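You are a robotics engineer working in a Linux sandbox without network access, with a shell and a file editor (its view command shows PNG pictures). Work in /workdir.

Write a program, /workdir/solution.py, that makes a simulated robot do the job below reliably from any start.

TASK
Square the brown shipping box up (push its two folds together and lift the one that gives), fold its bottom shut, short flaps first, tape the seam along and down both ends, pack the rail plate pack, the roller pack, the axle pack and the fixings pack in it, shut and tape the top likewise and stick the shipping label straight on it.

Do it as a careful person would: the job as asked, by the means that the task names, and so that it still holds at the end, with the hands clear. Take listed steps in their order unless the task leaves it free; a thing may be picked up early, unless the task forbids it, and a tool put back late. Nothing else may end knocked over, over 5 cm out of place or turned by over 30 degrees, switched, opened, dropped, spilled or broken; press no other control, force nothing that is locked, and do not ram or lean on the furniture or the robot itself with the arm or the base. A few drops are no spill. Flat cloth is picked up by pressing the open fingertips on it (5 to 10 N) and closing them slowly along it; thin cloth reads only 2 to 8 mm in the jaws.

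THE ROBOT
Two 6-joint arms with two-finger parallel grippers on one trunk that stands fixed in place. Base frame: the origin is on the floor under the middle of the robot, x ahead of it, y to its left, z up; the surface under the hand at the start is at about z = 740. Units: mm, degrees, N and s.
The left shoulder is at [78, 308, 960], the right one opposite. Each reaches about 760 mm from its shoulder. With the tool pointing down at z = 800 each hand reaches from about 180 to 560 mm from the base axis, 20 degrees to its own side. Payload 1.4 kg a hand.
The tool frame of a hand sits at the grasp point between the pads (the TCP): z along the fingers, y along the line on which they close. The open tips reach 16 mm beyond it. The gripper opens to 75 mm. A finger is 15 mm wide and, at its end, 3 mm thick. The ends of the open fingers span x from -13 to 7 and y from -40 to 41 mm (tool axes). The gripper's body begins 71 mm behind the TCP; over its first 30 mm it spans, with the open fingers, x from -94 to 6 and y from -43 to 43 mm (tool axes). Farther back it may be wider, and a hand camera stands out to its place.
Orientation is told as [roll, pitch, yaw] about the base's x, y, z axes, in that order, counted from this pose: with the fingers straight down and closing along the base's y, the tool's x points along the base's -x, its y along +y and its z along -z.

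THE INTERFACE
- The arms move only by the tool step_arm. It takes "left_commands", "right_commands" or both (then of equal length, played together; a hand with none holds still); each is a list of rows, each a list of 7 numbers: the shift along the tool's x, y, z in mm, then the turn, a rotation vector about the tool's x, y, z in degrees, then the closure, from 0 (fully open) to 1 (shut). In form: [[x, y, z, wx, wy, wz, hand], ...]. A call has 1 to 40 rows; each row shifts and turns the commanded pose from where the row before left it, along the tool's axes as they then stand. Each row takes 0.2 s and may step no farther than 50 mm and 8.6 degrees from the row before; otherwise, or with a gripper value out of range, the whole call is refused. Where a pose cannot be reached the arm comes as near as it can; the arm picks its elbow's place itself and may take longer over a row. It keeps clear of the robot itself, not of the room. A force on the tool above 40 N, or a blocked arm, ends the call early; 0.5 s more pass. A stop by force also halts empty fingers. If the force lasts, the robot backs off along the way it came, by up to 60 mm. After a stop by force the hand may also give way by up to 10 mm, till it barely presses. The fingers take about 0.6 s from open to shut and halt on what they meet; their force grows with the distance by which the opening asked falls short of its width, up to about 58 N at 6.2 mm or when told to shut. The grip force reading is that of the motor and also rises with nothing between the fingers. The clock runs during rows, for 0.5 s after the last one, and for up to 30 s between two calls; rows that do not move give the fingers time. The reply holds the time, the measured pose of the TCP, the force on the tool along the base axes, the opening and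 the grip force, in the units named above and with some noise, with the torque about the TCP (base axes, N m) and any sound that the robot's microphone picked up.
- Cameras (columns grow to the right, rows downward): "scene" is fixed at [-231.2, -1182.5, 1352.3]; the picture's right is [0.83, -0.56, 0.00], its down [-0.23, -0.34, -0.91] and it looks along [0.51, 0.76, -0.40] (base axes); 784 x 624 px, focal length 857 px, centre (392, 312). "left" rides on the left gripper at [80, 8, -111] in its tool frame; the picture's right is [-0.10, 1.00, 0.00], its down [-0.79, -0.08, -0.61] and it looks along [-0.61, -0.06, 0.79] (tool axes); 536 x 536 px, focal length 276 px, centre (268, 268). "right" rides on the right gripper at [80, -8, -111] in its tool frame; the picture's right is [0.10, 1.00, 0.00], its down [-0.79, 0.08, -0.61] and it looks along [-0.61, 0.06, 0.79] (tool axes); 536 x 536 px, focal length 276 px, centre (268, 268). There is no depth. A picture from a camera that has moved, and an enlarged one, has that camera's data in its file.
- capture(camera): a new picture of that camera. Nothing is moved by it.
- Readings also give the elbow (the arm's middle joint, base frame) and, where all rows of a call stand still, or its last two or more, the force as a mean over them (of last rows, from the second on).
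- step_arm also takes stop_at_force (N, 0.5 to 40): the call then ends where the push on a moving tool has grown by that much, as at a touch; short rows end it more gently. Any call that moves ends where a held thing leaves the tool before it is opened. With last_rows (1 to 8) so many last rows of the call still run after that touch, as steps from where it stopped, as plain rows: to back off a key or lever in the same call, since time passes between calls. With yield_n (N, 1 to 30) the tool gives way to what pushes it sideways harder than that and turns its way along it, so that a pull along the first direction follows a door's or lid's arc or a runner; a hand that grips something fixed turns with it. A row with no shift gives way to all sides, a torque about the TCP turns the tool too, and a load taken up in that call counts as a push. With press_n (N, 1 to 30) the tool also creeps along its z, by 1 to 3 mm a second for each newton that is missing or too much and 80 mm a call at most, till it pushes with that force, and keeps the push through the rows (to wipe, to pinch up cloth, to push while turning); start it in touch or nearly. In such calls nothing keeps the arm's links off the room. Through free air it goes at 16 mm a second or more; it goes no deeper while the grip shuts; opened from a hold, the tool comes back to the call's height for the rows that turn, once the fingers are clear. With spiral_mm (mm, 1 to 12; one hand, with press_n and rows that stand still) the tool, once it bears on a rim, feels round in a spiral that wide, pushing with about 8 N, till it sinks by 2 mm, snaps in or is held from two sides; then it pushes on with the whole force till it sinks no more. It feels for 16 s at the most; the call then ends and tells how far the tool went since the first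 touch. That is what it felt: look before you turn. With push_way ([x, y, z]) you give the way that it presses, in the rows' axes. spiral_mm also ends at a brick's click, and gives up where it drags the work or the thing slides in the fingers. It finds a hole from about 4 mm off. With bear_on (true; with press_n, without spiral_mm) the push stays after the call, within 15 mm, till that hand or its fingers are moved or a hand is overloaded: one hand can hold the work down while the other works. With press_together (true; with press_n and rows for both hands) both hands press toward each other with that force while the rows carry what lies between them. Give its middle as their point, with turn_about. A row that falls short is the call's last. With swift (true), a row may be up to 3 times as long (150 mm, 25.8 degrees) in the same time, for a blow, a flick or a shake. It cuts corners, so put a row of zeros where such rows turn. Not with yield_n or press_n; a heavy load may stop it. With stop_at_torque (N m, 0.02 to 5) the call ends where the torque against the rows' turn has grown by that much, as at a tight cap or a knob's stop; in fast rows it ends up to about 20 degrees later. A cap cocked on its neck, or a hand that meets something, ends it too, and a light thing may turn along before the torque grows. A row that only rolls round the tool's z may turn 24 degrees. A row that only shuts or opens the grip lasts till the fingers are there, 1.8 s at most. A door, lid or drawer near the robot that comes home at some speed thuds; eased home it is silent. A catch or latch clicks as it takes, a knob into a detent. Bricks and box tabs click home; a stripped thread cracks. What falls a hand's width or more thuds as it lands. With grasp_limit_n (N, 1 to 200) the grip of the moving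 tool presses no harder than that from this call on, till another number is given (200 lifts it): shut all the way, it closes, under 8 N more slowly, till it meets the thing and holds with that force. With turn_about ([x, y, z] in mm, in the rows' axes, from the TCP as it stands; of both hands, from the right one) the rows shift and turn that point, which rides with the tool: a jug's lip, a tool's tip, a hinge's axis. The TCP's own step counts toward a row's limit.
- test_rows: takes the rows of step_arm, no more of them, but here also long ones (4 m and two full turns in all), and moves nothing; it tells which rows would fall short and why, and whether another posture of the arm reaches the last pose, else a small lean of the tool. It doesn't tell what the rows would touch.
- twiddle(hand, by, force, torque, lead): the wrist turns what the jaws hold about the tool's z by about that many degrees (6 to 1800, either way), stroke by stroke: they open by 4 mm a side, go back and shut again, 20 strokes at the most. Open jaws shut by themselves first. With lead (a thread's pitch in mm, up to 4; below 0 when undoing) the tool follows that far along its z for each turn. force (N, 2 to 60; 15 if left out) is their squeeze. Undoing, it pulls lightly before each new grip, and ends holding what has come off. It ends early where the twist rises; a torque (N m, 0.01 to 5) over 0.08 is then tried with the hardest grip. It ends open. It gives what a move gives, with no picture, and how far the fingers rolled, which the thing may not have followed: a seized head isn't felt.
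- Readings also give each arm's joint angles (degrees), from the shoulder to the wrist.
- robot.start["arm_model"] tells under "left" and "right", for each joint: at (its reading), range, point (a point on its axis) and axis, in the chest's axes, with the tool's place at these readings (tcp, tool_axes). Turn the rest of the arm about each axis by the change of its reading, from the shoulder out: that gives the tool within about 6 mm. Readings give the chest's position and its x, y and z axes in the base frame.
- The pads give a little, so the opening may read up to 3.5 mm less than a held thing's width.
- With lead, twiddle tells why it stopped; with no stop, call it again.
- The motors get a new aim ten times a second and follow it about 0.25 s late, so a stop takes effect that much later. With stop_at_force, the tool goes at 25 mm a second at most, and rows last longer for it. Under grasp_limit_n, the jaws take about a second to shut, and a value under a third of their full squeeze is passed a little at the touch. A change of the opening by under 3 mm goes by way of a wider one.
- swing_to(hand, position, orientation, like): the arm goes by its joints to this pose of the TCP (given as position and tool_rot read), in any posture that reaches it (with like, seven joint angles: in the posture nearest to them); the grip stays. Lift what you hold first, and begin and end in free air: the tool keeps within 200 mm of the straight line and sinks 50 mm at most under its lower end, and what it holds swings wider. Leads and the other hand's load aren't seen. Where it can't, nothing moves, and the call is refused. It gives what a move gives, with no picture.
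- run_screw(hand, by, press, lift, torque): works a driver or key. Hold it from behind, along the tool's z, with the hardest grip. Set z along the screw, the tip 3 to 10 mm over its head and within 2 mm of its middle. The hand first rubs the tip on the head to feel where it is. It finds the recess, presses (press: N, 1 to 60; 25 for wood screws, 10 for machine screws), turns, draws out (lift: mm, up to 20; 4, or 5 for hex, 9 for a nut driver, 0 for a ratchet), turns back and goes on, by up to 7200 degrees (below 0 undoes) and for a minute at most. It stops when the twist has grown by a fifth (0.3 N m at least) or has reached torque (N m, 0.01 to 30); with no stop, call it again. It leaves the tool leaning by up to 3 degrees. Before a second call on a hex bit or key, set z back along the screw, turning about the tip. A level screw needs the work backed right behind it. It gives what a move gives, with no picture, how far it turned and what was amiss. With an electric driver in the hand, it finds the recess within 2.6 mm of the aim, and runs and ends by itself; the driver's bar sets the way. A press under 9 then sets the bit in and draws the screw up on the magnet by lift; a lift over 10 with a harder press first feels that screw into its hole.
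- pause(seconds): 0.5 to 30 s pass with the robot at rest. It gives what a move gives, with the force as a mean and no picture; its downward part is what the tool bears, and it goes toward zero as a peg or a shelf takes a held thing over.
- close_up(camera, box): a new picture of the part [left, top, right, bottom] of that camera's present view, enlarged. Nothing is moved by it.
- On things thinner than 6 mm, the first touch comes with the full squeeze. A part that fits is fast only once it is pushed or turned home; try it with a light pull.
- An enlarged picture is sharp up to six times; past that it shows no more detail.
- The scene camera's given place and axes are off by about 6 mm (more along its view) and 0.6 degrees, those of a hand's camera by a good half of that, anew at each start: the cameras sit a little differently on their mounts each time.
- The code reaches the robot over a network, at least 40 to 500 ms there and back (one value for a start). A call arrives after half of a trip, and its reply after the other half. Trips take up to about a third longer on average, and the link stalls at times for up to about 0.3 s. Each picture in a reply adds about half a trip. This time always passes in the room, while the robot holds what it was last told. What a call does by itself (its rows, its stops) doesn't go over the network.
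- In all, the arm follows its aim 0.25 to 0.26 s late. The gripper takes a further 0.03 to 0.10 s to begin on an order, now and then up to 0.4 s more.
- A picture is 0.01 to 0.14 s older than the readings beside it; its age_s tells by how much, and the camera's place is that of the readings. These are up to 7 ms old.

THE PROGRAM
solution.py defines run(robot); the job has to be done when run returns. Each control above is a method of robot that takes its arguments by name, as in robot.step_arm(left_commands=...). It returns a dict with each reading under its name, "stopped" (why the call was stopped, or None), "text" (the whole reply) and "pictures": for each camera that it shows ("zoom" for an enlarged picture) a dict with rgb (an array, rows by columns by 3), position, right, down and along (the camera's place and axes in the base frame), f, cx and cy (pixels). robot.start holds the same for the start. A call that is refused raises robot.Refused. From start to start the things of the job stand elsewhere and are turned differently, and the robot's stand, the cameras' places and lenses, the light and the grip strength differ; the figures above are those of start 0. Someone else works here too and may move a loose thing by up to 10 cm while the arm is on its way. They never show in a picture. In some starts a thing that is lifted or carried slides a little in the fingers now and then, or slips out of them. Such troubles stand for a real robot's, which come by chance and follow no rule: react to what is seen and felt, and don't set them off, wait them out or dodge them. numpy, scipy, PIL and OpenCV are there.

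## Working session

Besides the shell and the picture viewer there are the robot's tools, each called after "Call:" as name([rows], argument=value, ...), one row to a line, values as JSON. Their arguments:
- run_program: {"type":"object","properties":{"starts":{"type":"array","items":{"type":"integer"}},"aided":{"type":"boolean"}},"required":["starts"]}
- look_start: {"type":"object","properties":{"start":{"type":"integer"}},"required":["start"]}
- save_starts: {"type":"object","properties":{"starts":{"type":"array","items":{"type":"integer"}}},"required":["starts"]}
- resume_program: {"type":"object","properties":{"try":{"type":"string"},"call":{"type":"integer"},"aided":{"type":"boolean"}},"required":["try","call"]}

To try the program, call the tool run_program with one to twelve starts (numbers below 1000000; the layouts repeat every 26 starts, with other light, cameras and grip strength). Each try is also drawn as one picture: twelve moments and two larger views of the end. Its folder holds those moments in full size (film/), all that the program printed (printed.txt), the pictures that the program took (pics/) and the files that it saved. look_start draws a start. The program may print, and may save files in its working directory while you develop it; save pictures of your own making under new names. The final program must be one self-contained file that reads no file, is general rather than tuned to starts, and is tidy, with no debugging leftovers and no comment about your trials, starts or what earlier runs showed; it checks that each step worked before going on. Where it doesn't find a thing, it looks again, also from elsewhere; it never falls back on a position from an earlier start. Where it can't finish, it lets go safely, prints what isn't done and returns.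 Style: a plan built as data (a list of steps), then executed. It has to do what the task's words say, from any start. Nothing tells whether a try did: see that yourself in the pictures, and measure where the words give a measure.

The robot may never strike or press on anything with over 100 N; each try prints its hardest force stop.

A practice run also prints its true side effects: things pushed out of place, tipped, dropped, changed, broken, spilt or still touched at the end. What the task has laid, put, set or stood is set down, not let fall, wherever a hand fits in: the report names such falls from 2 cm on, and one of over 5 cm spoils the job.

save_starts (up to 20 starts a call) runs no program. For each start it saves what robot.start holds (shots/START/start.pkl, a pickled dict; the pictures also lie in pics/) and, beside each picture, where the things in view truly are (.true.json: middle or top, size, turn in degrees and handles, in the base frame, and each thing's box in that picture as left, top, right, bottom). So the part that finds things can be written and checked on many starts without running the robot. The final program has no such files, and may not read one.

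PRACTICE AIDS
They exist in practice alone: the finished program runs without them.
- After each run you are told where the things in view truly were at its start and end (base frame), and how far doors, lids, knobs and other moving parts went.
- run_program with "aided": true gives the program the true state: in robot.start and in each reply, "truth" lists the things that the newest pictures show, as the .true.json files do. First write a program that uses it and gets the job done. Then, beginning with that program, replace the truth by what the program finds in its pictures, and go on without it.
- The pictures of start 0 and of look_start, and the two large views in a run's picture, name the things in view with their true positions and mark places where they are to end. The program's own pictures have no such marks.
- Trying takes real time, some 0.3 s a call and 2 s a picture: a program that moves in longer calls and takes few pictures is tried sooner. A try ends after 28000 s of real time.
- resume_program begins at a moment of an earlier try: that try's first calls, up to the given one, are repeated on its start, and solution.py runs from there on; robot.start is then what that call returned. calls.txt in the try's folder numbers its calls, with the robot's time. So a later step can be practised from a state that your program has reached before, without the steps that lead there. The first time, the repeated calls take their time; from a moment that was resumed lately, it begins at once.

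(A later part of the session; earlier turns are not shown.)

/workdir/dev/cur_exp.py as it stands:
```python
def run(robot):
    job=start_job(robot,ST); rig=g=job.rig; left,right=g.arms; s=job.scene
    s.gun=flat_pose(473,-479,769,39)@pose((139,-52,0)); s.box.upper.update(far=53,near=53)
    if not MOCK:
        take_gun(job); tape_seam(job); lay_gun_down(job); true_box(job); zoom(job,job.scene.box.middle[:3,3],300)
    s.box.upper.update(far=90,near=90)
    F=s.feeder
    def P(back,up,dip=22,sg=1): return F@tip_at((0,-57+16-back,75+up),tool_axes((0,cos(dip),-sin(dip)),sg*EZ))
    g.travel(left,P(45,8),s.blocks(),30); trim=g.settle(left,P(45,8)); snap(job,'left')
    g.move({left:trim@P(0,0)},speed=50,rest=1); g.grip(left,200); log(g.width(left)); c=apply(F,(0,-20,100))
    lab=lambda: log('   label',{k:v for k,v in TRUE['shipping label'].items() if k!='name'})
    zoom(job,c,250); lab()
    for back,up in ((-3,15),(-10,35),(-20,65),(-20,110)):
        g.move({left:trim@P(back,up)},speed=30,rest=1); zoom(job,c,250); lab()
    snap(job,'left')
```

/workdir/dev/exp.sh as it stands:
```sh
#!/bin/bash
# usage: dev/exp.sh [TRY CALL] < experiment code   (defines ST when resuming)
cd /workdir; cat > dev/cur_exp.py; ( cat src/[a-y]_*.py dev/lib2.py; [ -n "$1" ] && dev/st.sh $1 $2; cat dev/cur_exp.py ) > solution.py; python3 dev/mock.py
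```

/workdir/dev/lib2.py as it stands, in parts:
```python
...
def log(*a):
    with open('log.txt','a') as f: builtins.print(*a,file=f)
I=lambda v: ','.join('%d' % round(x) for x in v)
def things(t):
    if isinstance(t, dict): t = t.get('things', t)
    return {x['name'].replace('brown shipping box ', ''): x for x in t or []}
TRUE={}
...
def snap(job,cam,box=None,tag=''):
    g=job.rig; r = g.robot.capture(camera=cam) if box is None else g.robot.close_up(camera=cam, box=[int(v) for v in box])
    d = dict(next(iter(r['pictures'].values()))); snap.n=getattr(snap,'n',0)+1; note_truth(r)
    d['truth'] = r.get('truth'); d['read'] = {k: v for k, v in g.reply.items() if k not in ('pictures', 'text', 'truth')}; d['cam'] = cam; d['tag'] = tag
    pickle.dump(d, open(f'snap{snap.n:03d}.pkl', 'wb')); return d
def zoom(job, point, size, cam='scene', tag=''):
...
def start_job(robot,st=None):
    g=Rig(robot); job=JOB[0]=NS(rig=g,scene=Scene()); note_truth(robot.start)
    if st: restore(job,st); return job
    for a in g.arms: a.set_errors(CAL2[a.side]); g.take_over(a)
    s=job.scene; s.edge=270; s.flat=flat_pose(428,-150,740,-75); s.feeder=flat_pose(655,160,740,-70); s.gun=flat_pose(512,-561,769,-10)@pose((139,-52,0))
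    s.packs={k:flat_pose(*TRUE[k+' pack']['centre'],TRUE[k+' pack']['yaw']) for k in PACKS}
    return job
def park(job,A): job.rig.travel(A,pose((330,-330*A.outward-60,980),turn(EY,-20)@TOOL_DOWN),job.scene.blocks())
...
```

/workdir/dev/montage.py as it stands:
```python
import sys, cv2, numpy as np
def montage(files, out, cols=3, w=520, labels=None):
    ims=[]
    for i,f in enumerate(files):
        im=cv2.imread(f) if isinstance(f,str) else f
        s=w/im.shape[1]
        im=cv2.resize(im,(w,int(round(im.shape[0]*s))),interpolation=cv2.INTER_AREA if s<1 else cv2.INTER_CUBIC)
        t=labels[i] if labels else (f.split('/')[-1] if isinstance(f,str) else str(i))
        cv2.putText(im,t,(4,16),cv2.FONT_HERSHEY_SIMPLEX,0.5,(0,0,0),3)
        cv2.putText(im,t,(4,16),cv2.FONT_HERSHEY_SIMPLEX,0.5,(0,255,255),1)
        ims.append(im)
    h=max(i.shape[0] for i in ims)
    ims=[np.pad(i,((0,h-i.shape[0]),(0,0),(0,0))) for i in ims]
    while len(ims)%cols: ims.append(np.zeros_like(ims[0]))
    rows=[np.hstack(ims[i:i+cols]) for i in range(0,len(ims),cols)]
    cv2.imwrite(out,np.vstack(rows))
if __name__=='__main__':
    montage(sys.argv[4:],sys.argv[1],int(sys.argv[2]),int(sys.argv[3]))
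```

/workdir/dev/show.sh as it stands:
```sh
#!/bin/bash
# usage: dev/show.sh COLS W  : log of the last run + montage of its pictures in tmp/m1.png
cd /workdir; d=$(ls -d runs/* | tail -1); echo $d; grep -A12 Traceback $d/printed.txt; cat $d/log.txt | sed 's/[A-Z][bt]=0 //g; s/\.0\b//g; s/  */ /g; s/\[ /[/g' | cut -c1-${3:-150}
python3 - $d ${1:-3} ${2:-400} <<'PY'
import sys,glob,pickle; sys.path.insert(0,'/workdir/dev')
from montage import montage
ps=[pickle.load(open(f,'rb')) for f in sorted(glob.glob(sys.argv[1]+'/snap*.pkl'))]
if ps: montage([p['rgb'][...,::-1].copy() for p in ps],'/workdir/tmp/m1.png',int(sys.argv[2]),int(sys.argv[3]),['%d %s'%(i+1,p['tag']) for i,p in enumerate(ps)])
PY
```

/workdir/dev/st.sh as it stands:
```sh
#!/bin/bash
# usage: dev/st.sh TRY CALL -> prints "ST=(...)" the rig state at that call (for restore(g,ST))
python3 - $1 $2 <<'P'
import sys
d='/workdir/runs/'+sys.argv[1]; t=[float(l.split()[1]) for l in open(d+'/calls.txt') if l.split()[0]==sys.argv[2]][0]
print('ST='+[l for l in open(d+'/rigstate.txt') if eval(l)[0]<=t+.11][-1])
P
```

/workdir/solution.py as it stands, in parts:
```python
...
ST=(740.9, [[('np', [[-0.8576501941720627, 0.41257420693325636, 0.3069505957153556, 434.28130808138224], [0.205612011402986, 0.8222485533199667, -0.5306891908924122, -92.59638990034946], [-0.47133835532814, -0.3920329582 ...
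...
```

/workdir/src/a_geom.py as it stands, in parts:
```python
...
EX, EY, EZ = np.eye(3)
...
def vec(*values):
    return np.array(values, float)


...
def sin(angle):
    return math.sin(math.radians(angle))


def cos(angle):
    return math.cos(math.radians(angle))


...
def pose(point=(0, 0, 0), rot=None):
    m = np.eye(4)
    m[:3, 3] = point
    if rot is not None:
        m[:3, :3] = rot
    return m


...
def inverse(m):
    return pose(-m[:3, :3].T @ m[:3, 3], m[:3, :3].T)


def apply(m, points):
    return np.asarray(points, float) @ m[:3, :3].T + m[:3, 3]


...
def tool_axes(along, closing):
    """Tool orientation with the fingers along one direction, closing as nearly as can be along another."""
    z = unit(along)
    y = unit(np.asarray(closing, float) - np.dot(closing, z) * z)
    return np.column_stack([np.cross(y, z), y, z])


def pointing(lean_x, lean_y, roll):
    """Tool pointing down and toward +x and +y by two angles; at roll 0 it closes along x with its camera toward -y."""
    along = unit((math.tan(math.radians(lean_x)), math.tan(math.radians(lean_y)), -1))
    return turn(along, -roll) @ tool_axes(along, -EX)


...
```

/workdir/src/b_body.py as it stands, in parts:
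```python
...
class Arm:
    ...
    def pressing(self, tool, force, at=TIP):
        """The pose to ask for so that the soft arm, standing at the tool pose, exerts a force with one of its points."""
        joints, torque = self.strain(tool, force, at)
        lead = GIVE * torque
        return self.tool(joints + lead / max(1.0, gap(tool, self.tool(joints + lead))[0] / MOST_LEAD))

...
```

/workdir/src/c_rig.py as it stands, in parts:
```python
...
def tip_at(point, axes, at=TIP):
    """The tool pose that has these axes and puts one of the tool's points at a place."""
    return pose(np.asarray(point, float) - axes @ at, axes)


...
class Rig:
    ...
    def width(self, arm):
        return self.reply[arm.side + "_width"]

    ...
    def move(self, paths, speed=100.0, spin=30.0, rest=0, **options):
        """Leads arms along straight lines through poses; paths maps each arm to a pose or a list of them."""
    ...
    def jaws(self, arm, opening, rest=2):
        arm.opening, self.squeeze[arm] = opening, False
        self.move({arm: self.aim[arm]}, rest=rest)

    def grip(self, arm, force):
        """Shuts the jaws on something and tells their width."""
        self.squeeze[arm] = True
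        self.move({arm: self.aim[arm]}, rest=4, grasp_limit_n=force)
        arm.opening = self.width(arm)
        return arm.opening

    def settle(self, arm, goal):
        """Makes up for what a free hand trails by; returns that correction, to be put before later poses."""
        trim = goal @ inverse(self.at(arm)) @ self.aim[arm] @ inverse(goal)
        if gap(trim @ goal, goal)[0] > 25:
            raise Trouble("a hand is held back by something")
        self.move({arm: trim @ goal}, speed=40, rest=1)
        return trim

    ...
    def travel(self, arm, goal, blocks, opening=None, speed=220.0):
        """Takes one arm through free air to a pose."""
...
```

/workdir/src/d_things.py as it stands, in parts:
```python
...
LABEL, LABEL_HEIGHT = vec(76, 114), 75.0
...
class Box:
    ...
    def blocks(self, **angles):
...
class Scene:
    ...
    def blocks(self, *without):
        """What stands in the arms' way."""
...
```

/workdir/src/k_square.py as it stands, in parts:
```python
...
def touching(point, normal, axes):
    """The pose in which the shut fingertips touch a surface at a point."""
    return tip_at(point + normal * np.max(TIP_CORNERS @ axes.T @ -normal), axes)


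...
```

Call:
resume_program(try="052_start2", call=265, aided=true)

```text
start 2: the program crashed; ended at 760 s after 6 calls; force stops 1, the hardest at 40 N; side effects: order gun is still touched; picture: runs/053_start2/film.png
truly, at the start (base frame, mm): brown shipping box middle [428.0, -150.0, 742.0], turned -75.0 degrees; rail plate pack middle [421.0, 72.0, 754.0], turned 174.0 degrees; brown shipping box inside top [385.0, -162.0, 828.0], turned -75.0 degrees; roller pack middle [397.0, 161.0, 755.0], turned 19.0 degrees; axle pack middle [502.0, 164.0, 751.0], turned 88.0 degrees; fixings pack middle [419.0, 299.0, 757.0], turned 63.0 degrees; shipping label middle [655.0, 160.0, 815.0], turned -70.0 degrees; brown shipping box left bottom flap middle [332.0, -140.0, 749.0], turned to 0.0 degrees (shut 90.0, open 0.0); brown shipping box front bottom flap middle [338.0, -175.0, 742.0], turned to 0.0 degrees (shut 90.0, open 0.0); brown shipping box left wall middle [419.0, -116.0, 749.0], turned to 2.0 degrees (shut 90.0, open 0.0); brown shipping box left top flap middle [506.0, -93.0, 749.0], turned to 0.0 degrees (shut 90.0, open 0.0); brown shipping box front top flap middle [519.0, -126.0, 742.0], turned to 0.0 degrees (shut 90.0, open 0.0); brown shipping box back bottom flap middle [382.0, -339.0, 752.0], turned to 0.0 degrees (shut 90.0, open 0.0); brown shipping box back wall middle [473.0, -314.0, 752.0], turned to 178.0 degrees (shut 90.0, open 0.0); brown shipping box right bottom flap middle [395.0, -372.0, 745.0], turned to -0.0 degrees (shut 90.0, open 0.0); brown shipping box right wall middle [482.0, -348.0, 745.0], turned to 2.0 degrees (shut 90.0, open 0.0)
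truly, at the end (base frame, mm): rail plate pack middle [470.0, -95.0, 761.0], turned -46.0 degrees; roller pack middle [436.0, -159.0, 768.0], turned -46.0 degrees; axle pack middle [504.0, 164.0, 751.0], turned 88.0 degrees; fixings pack middle [445.0, 283.0, 757.0], turned 64.0 degrees; red tape gun middle [476.0, -476.0, 878.0], turned 39.0 degrees; brown shipping box back top flap middle [390.0, -172.0, 886.0], turned to -0.3 degrees (shut 90.0, open 0.0); brown shipping box left top flap middle [396.0, -51.0, 847.0], turned to 79.2 degrees (shut 90.0, open 0.0); brown shipping box back wall middle [390.0, -172.0, 792.0], turned to 92.2 degrees (shut 90.0, open 0.0); brown shipping box front top flap middle [510.0, -46.0, 886.0], turned to 0.4 degrees (shut 90.0, open 0.0); brown shipping box left wall middle [365.0, -22.0, 792.0], turned to 87.8 degrees (shut 90.0, open 0.0); brown shipping box right top flap middle [505.0, -168.0, 851.0], turned to 74.0 degrees (shut 90.0, open 0.0); brown shipping box left bottom flap middle [396.0, -52.0, 745.0], turned to 89.7 degrees (shut 90.0, open 0.0); brown shipping box back bottom flap middle [421.0, -142.0, 742.0], turned to 90.0 degrees (shut 90.0, open 0.0); brown shipping box front bottom flap middle [479.0, -76.0, 742.0], turned to 90.0 degrees (shut 90.0, open 0.0); brown shipping box right wall middle [535.0, -196.0, 792.0], turned to 87.8 degrees (shut 90.0, open 0.0)
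truly, parts that move: brown shipping box left bottom flap turns from 90 (shut) to 0 (open) degrees: 0 at the start, 0 to 89.9 on the way, 89.7 at the end; brown shipping box front bottom flap turns from 90 (shut) to 0 (open) degrees: 0 at the start, 0 to 90.2 on the way, 90 at the end; brown shipping box left wall turns from 90 (shut) to 0 (open) degrees: 2 at the start, 2 to 87.8 on the way, 87.8 at the end; brown shipping box left top flap turns from 90 (shut) to 0 (open) degrees: 0 at the start, 0 to 131 on the way, 79.2 at the end; brown shipping box front top flap turns from 90 (shut) to 0 (open) degrees: 0 at the start, 0 to 0.4 on the way, 0.4 at the end; brown shipping box back bottom flap turns from 90 (shut) to 0 (open) degrees: 0 at the start, 0 to 90.1 on the way, 90 at the end; brown shipping box back wall turns from 90 (shut) to 0 (open) degrees: 178 at the start, 92.2 to 178 on the way, 92.2 at the end; brown shipping box right bottom flap turns from 90 (shut) to 0 (open) degrees: -0 at the start, -0 to -0 on the way, -0 at the end
Traceback (most recent call last):
  File "solution.py", line 1169, in run
    take_gun(job); tape_seam(job); lay_gun_down(job); true_box(job); zoom(job,job.scene.box.middle[:3,3],300)
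                   ~~~~~~~~~^^^^^
  File "solution.py", line 970, in tape_seam
    hold_seam(job)
    ~~~~~~~~~^^^^^
  File "solution.py", line 945, in hold_seam
    trim = rig.settle(left, over(75))
  File "solution.py", line 433, in settle
    raise Trouble("a hand is held back by something")
<run_path>.Trouble: a hand is held back by something
```

```bash
cd /workdir; rm -f tmp/m1.png; dev/show.sh 4 350 140
```

```text
runs/053_start2
Traceback (most recent call last):
  File "solution.py", line 1169, in run
    take_gun(job); tape_seam(job); lay_gun_down(job); true_box(job); zoom(job,job.scene.box.middle[:3,3],300)
                   ~~~~~~~~~^^^^^
  File "solution.py", line 970, in tape_seam
    hold_seam(job)
    ~~~~~~~~~^^^^^
  File "solution.py", line 945, in hold_seam
    trim = rig.settle(left, over(75))
753(325) take_gun R 350,-150,15 F0,0,0 | W87 b89/?/90/90 t79/74/0/0 450,-109,792,-46
755(329) grip R 350,-150,14 F0,0,1 
757(334) take_gun R 363,43,137 F0,0,-4 
 best left 28 -89,74,48,-33,-85
```

```bash
cd /workdir; paste <(cut -c1-40 runs/052_start2/calls.txt) <(cut -c1-120 runs/053_start2/calls.txt) | awk 'NR>168 && NR<215 && (NR%3==0 || NF>8)'; grep -v "step_arm$\|capture$\|pause$" runs/053_start2/calls.txt | head
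```

```text
171 469.5 s capture	171 469.5 s capture
174 477.8 s step_arm	174 477.8 s step_arm
177 490.9 s step_arm	177 490.9 s step_arm
180 496.3 s step_arm	180 496.3 s step_arm
183 499.6 s step_arm	183 499.6 s step_arm
186 511.8 s step_arm	186 511.8 s step_arm
189 523.4 s step_arm	189 523.9 s step_arm
192 528.9 s step_arm	192 529.9 s step_arm
195 534.4 s step_arm	195 535.0 s step_arm
198 548.0 s step_arm	198 548.6 s step_arm
201 560.7 s step_arm	201 562.5 s step_arm
204 566.8 s step_arm	204 568.6 s step_arm
207 570.0 s step_arm	207 572.1 s step_arm
210 582.1 s step_arm	210 584.2 s step_arm
213 594.2 s step_arm	213 597.7 s step_arm
148 402.5 s close_up
```

View /workdir/runs/053_start2/film.png

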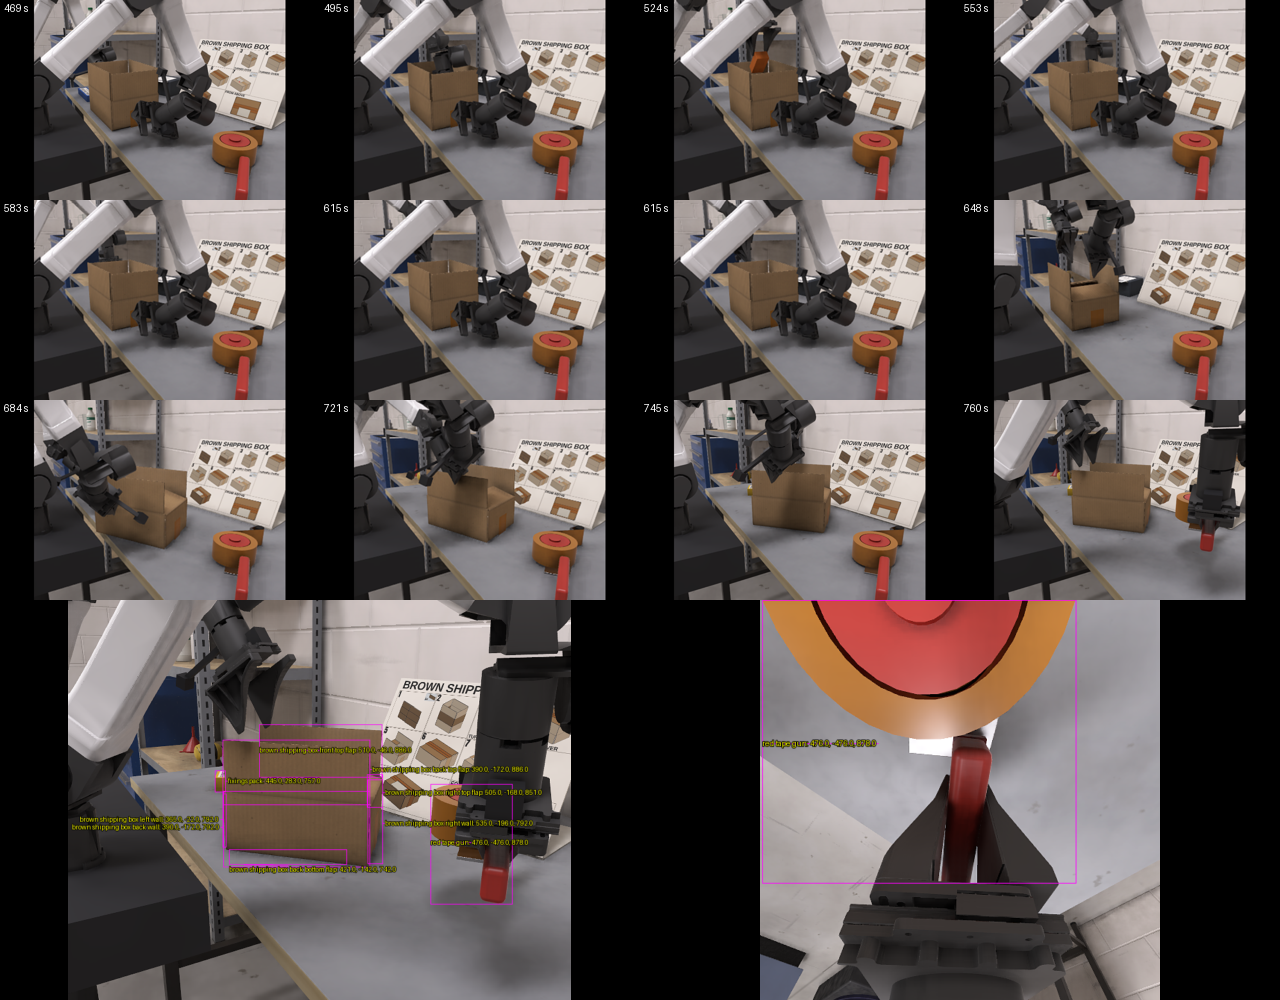

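```bash
cd /workdir
dev/exp.sh <<'E'
def run(robot):
    job=start_job(robot); rig=g=job.rig; left,right=g.arms; s=job.scene
    F=s.feeder; park(job,right)
    def P(back,up,dip=22,sg=1): return F@tip_at((0,-57+16-back,75+up),tool_axes((0,cos(dip),-sin(dip)),sg*EZ))
    g.travel(left,P(45,8),s.blocks(),30); trim=g.settle(left,P(45,8)); snap(job,'left')
    g.move({left:trim@P(0,0)},speed=50,rest=1); c=apply(F,(0,-20,100)); zoom(job,c,250); g.grip(left,200); log(g.width(left))
    lab=lambda: log('   label',{k:v for k,v in TRUE['shipping label'].items() if k!='name'})
    zoom(job,c,250); lab()
    for back,up in ((-3,15),(-10,35),(-20,65),(-20,110)):
        g.move({left:trim@P(back,up)},speed=30,rest=1); zoom(job,c,250); lab()
    snap(job,'left')
E
```

```text
reach ok
```

Call:
run_program(starts=[2], aided=true)

```text
start 2: the program ran to its end; ended at 26 s after 19 calls; force stops 0; side effects: order label is still touched; picture: runs/054_start2/film.png
truly, at the start (base frame, mm): brown shipping box middle [428.0, -150.0, 742.0], turned -75.0 degrees; rail plate pack middle [421.0, 72.0, 754.0], turned 174.0 degrees; brown shipping box inside top [385.0, -162.0, 828.0], turned -75.0 degrees; roller pack middle [397.0, 161.0, 755.0], turned 19.0 degrees; axle pack middle [502.0, 164.0, 751.0], turned 88.0 degrees; fixings pack middle [419.0, 299.0, 757.0], turned 63.0 degrees; shipping label middle [655.0, 160.0, 815.0], turned -70.0 degrees; brown shipping box left bottom flap middle [332.0, -140.0, 749.0], turned to 0.0 degrees (shut 90.0, open 0.0); brown shipping box front bottom flap middle [338.0, -175.0, 742.0], turned to 0.0 degrees (shut 90.0, open 0.0); brown shipping box left wall middle [419.0, -116.0, 749.0], turned to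 2.0 degrees (shut 90.0, open 0.0); brown shipping box left top flap middle [506.0, -93.0, 749.0], turned to 0.0 degrees (shut 90.0, open 0.0); brown shipping box front top flap middle [519.0, -126.0, 742.0], turned to 0.0 degrees (shut 90.0, open 0.0); brown shipping box back bottom flap middle [382.0, -339.0, 752.0], turned to 0.0 degrees (shut 90.0, open 0.0); brown shipping box back wall middle [473.0, -314.0, 752.0], turned to 178.0 degrees (shut 90.0, open 0.0); brown shipping box right bottom flap middle [395.0, -372.0, 745.0], turned to -0.0 degrees (shut 90.0, open 0.0); brown shipping box right wall middle [482.0, -348.0, 745.0], turned to 2.0 degrees (shut 90.0, open 0.0)
truly, at the end (base frame, mm): rail plate pack middle [421.0, 72.0, 754.0], turned 174.0 degrees; brown shipping box inside top [385.0, -162.0, 828.0], turned -75.0 degrees; roller pack middle [397.0, 161.0, 755.0], turned 19.0 degrees; axle pack middle [502.0, 164.0, 751.0], turned 88.0 degrees; fixings pack middle [419.0, 299.0, 757.0], turned 63.0 degrees; shipping label middle [664.0, 163.0, 888.0], turned -71.0 degrees; label feeder middle [679.0, 169.0, 777.0], turned -70.0 degrees; brown shipping box back bottom flap middle [382.0, -339.0, 752.0], turned to 0.0 degrees (shut 90.0, open 0.0); brown shipping box right bottom flap middle [395.0, -372.0, 745.0], turned to -0.0 degrees (shut 90.0, open 0.0); brown shipping box back wall middle [473.0, -314.0, 752.0], turned to 178.0 degrees (shut 90.0, open 0.0); brown shipping box right wall middle [482.0, -348.0, 745.0], turned to 2.0 degrees (shut 90.0, open 0.0); brown shipping box left top flap middle [506.0, -93.0, 749.0], turned to 0.0 degrees (shut 90.0, open 0.0); brown shipping box front bottom flap middle [338.0, -175.0, 742.0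], turned to 0.0 degrees (shut 90.0, open 0.0); brown shipping box front top flap middle [519.0, -126.0, 742.0], turned to 0.0 degrees (shut 90.0, open 0.0); brown shipping box left bottom flap middle [332.0, -140.0, 749.0], turned to 0.0 degrees (shut 90.0, open 0.0); brown shipping box back top flap middle [563.0, -290.0, 752.0], turned to 0.0 degrees (shut 90.0, open 0.0)
truly, parts that move: brown shipping box left bottom flap turns from 90 (shut) to 0 (open) degrees: 0 at the start, 0 to 0 on the way, 0 at the end; brown shipping box front bottom flap turns from 90 (shut) to 0 (open) degrees: 0 at the start, 0 to 0 on the way, 0 at the end; brown shipping box left wall turns from 90 (shut) to 0 (open) degrees: 2 at the start, 2 to 2 on the way, 2 at the end; brown shipping box left top flap turns from 90 (shut) to 0 (open) degrees: 0 at the start, 0 to 0 on the way, 0 at the end; brown shipping box front top flap turns from 90 (shut) to 0 (open) degrees: 0 at the start, 0 to 0 on the way, 0 at the end; brown shipping box back bottom flap turns from 90 (shut) to 0 (open) degrees: 0 at the start, 0 to 0 on the way, 0 at the end; brown shipping box back wall turns from 90 (shut) to 0 (open) degrees: 178 at the start, 178 to 178 on the way, 178 at the end; brown shipping box right bottom flap turns from 90 (shut) to 0 (open) degrees: -0 at the start, -0 to -0 on the way, -0 at the end
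```

```bash
cd /workdir; rm -f tmp/m1.png; dev/show.sh 4 350 170
```

```text
runs/054_start2
14(10) settle L -233,214,84 F-1,0,1 | W2 b0/0/0/0 t0/0/0/0 450,-232,747,-75
16(11) run L -236,256,76 F1,0,1 
18(15) grip L -237,260,87 F0,1,0 
0.4
 label {'centre': [656, 160, 822], 'size': [76, 114, 0], 'yaw': -70, 'tilt': 0, 'foot_top_z': [815, 828]}
19(17) run L -238,260,89 F1,0,-1 
 label {'centre': [656, 160, 822], 'size': [76, 114, 0], 'yaw': -70, 'tilt': 1, 'foot_top_z': [815, 830]}
21(20) run L -240,265,103 F-1,0,0 
 label {'centre': [661, 164, 829], 'size': [76, 114, 0], 'yaw': -71, 'tilt': 15, 'foot_top_z': [815, 844]}
23(23) run L -239,275,134 F0,0,0 
 label {'centre': [664, 164, 845], 'size': [76, 114, 0], 'yaw': -71, 'tilt': 35, 'foot_top_z': [815, 875]}
26(26) run L -238,276,178 F0,1,0 
 label {'centre': [664, 163, 888], 'size': [76, 114, 0], 'yaw': -71, 'tilt': 36, 'foot_top_z': [857, 919]}
```

View /workdir/tmp/m1.png

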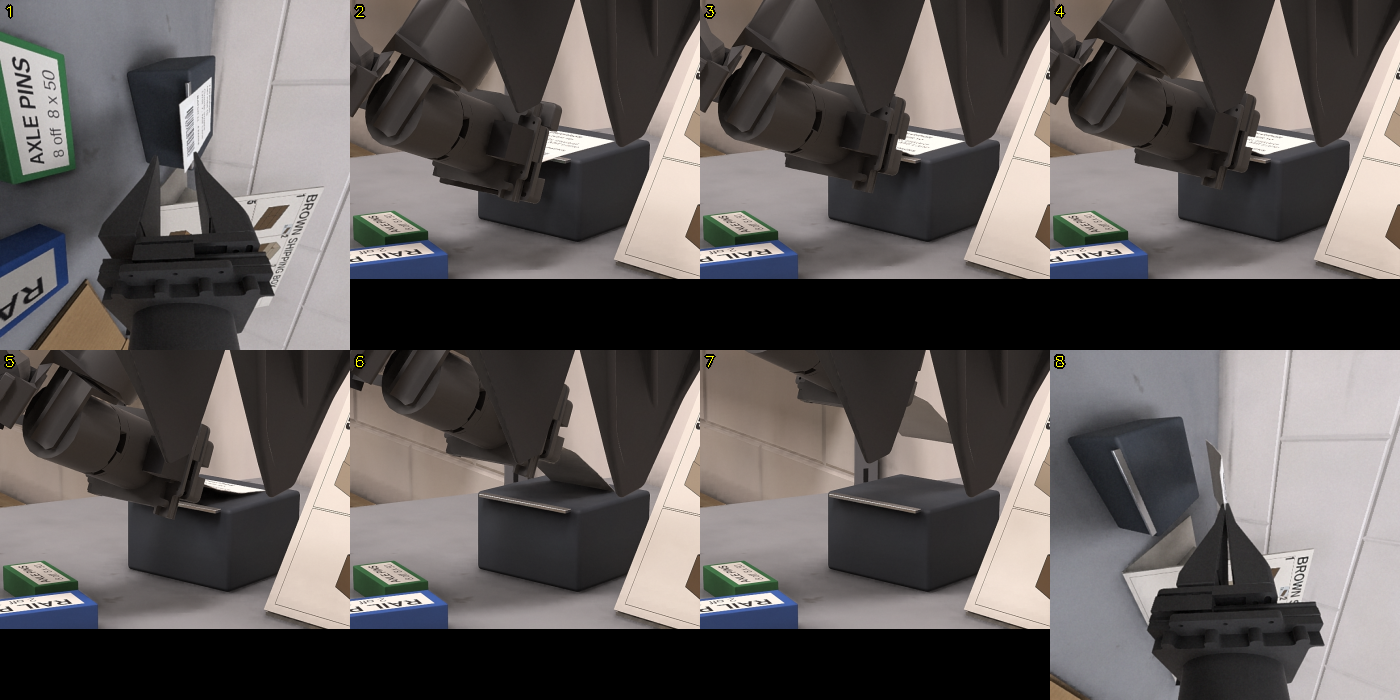

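```bash
cd /workdir; tail -1 runs/054_start2/calls.txt; dev/exp.sh 054_start2 19 <<'E'
def run(robot):
    job=start_job(robot,ST); rig=g=job.rig; left,right=g.arms; s=job.scene
    F=s.flat@pose((-35,0,10)); bl=s.blocks('label'); c=apply(F,(0,0,10))
    def lab():
        t=TRUE['shipping label']; log('   label',I(apply(inverse(F),t['centre'])),t['yaw'],t['tilt'],t['foot_top_z'])
    def P(u,up,dip=37): return F@tip_at((u,0,up),tool_axes((cos(dip),0,-sin(dip)),EZ))
    def R(u,up,v=0): return F@touching(vec(u,v,up),EZ,pointing(-25,10,0))
    g.travel(left,P(-10,100),bl); g.travel(right,R(90,70),bl,0); lab()
    for a in (45,35,25,15,7):
        g.move({left:P(57-98*cos(a),98*sin(a))},speed=40,rest=1); snap(job,'right'); lab()
    g.move({right:[R(42,25),R(42,0),right.pressing(R(42,0),-6*EZ)]},speed=50,rest=2); zoom(job,c,250); lab()
    g.jaws(left,10); zoom(job,c,250); lab()
    g.move({left:P(-65,12)},speed=30,rest=1); zoom(job,c,250); lab()
    g.move({left:P(-100,30)},speed=30,rest=1); zoom(job,c,250); lab()
    g.move({left:P(-160,130)},rest=1)
    g.move({right:[right.pressing(R(u,0),-4*EZ) for u in (40,0,-50)]},speed=40,rest=1); zoom(job,c,250); lab()
    g.move({right:[R(-50,0),R(-20,100)]},rest=1); zoom(job,c,250); snap(job,'right'); lab()
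E
```

```text
19 25.7 s capture
!! call 12 run {'left': (-1, 6, array([-29.,   4., 146., -16., -37., 119.]))} []
!! call 13 run {'left': (-1, 14, array([-29.,   4., 146., -16., -37., 119.]))} []
!! call 14 run {'left': (-1, 7, array([-29.,   4., 146., -16., -37., 119.]))} []
```

```bash
cd /workdir; sed 's/F=s.flat@pose((-35,0,10))/F=s.flat@pose((-35,0,10),turn(EZ,15))/' dev/cur_exp.py > tmp/e.py; dev/exp.sh 054_start2 19 < tmp/e.py
```

```text
reach ok
```

Call:
resume_program(try="054_start2", call=19, aided=true)

```text
start 2: the program ran to its end; ended at 60 s after 28 calls; force stops 0; side effects: none; picture: runs/055_start2/film.png
truly, at the start (base frame, mm): brown shipping box middle [428.0, -150.0, 742.0], turned -75.0 degrees; rail plate pack middle [421.0, 72.0, 754.0], turned 174.0 degrees; brown shipping box inside top [385.0, -162.0, 828.0], turned -75.0 degrees; roller pack middle [397.0, 161.0, 755.0], turned 19.0 degrees; axle pack middle [502.0, 164.0, 751.0], turned 88.0 degrees; fixings pack middle [419.0, 299.0, 757.0], turned 63.0 degrees; shipping label middle [655.0, 160.0, 815.0], turned -70.0 degrees; brown shipping box left bottom flap middle [332.0, -140.0, 749.0], turned to 0.0 degrees (shut 90.0, open 0.0); brown shipping box front bottom flap middle [338.0, -175.0, 742.0], turned to 0.0 degrees (shut 90.0, open 0.0); brown shipping box left wall middle [419.0, -116.0, 749.0], turned to 2.0 degrees (shut 90.0, open 0.0); brown shipping box left top flap middle [506.0, -93.0, 749.0], turned to 0.0 degrees (shut 90.0, open 0.0); brown shipping box front top flap middle [519.0, -126.0, 742.0], turned to 0.0 degrees (shut 90.0, open 0.0); brown shipping box back bottom flap middle [382.0, -339.0, 752.0], turned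 to 0.0 degrees (shut 90.0, open 0.0); brown shipping box back wall middle [473.0, -314.0, 752.0], turned to 178.0 degrees (shut 90.0, open 0.0); brown shipping box right bottom flap middle [395.0, -372.0, 745.0], turned to -0.0 degrees (shut 90.0, open 0.0); brown shipping box right wall middle [482.0, -348.0, 745.0], turned to 2.0 degrees (shut 90.0, open 0.0)
truly, at the end (base frame, mm): brown shipping box middle [417.0, -128.0, 742.0], turned -75.0 degrees; rail plate pack middle [421.0, 72.0, 754.0], turned 174.0 degrees; brown shipping box inside top [374.0, -139.0, 828.0], turned -75.0 degrees; roller pack middle [397.0, 161.0, 755.0], turned 19.0 degrees; axle pack middle [502.0, 164.0, 751.0], turned 88.0 degrees; fixings pack middle [419.0, 299.0, 757.0], turned 63.0 degrees; shipping label middle [407.0, -100.0, 751.0], turned -150.0 degrees; brown shipping box left wall middle [408.0, -94.0, 749.0], turned to 2.0 degrees (shut 90.0, open 0.0); brown shipping box left bottom flap middle [321.0, -118.0, 749.0], turned to 0.0 degrees (shut 90.0, open 0.0); brown shipping box front bottom flap middle [327.0, -152.0, 742.0], turned to 0.0 degrees (shut 90.0, open 0.0); brown shipping box left top flap middle [495.0, -70.0, 749.0], turned to 0.0 degrees (shut 90.0, open 0.0); brown shipping box front top flap middle [508.0, -103.0, 742.0], turned to 0.0 degrees (shut 90.0, open 0.0); brown shipping box back wall middle [462.0, -291.0, 752.0], turned to 178.0 degrees (shut 90.0, open 0.0); brown shipping box back bottom flap middle [372.0, -316.0, 752.0], turned to 0.0 degrees (shut 90.0, open 0.0); brown shipping box back top flap middle [553.0, -266.0, 752.0], turned to 0.0 degrees (shut 90.0, open 0.0); brown shipping box right wall middle [472.0, -325.0,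 745.0], turned to 2.0 degrees (shut 90.0, open 0.0)
truly, parts that move: brown shipping box left bottom flap turns from 90 (shut) to 0 (open) degrees: 0 at the start, 0 to 0 on the way, 0 at the end; brown shipping box front bottom flap turns from 90 (shut) to 0 (open) degrees: 0 at the start, 0 to 0 on the way, 0 at the end; brown shipping box left wall turns from 90 (shut) to 0 (open) degrees: 2 at the start, 2 to 2 on the way, 2 at the end; brown shipping box left top flap turns from 90 (shut) to 0 (open) degrees: 0 at the start, 0 to 0 on the way, 0 at the end; brown shipping box front top flap turns from 90 (shut) to 0 (open) degrees: 0 at the start, 0 to 0 on the way, 0 at the end; brown shipping box back bottom flap turns from 90 (shut) to 0 (open) degrees: 0 at the start, 0 to 0 on the way, 0 at the end; brown shipping box back wall turns from 90 (shut) to 0 (open) degrees: 178 at the start, 178 to 178 on the way, 178 at the end; brown shipping box right bottom flap turns from 90 (shut) to 0 (open) degrees: -0 at the start, -0 to -0 on the way, -0 at the end
```

```bash
cd /workdir; rm -f tmp/m1.png; dev/show.sh 4 350 170
```

```text
runs/055_start2
 label 20,0,58 -150 49 [766, 850]
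38(60) run L -47,-2,81 F0,0,1 | W2 b0/0/0/0 t0/0/0/0 450,-232,747,-75
 label 23,0,39 -150 41 [752, 826]
39(64) run L -57,-6,68 F1,0,0 
 label 17,-2,32 -150 32 [752, 812]
40(68) run L -64,-8,54 F0,-1,1 
 label 12,-3,25 -150 23 [752, 798]
42(72) run L -69,-10,39 F1,1,-1 
 label 8,-3,17 -150 8 [752, 782]
43(74) run L -69,-10,30 F0,1,2 | 451,-232,747,-75
 label 9,-3,11 -151 2 [750, 773]
47(85) run R 8,11,15 F0,0,7 
 label 9,-3,11 -151 2 [750, 773]
48(91) jaws L -69,-10,29 F-1,0,1 
 label 7,-3,9 -151 2 [750, 768]
50(96) run L -98,-17,20 F1,0,0 
 label 5,-3,1 -151 2 [749, 753]
52(100) run L -132,-27,37 F1,0,0 
 label 5,-3,1 -151 2 [749, 753]
54(104) run L -188,-42,142 F1,0,-1 
58(111) run R -69,-3,14 F2,2,5 | 440,-210,747,-75
 label -19,-1,1 -150 2 [749, 753]
60(114) run R -55,-7,108 F-1,1,-1 
 label -20,-2,1 -150 2 [749, 753]
```

View /workdir/tmp/m1.png

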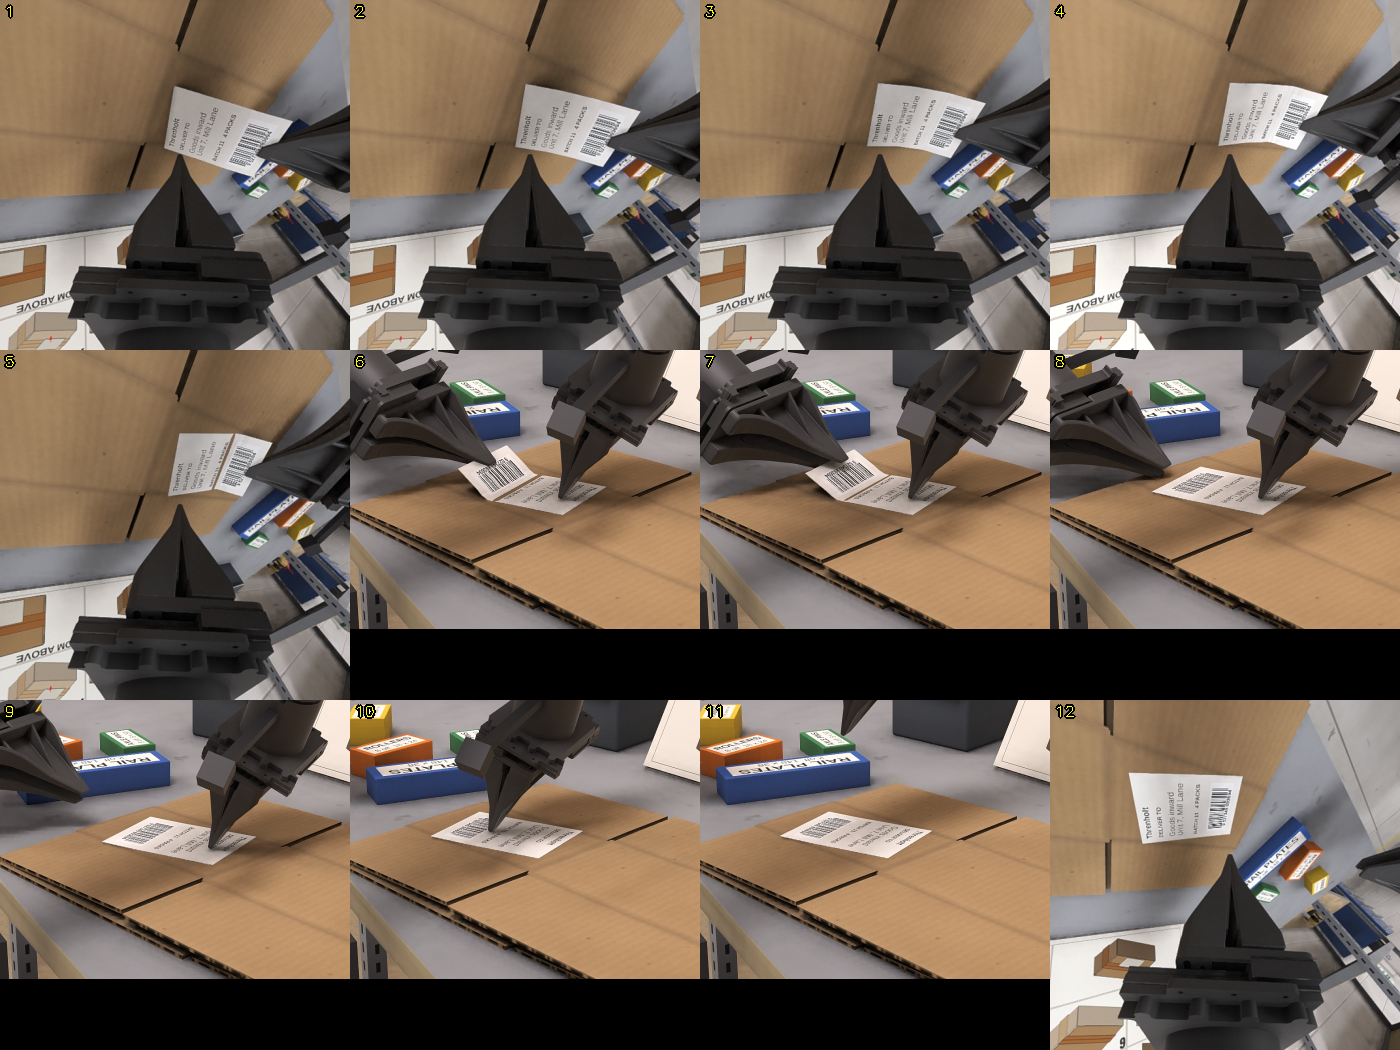

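```bash
cd /workdir
python3 - <<'E'
import sys; sys.path.insert(0,'dev')
from montage import montage
import cv2
montage([cv2.imread(f'shots/{n}/pics/000_scene.png') for n in range(28)],'tmp/m1.png',7,285,[str(n) for n in range(28)])
E
```

```text
(no output)
```

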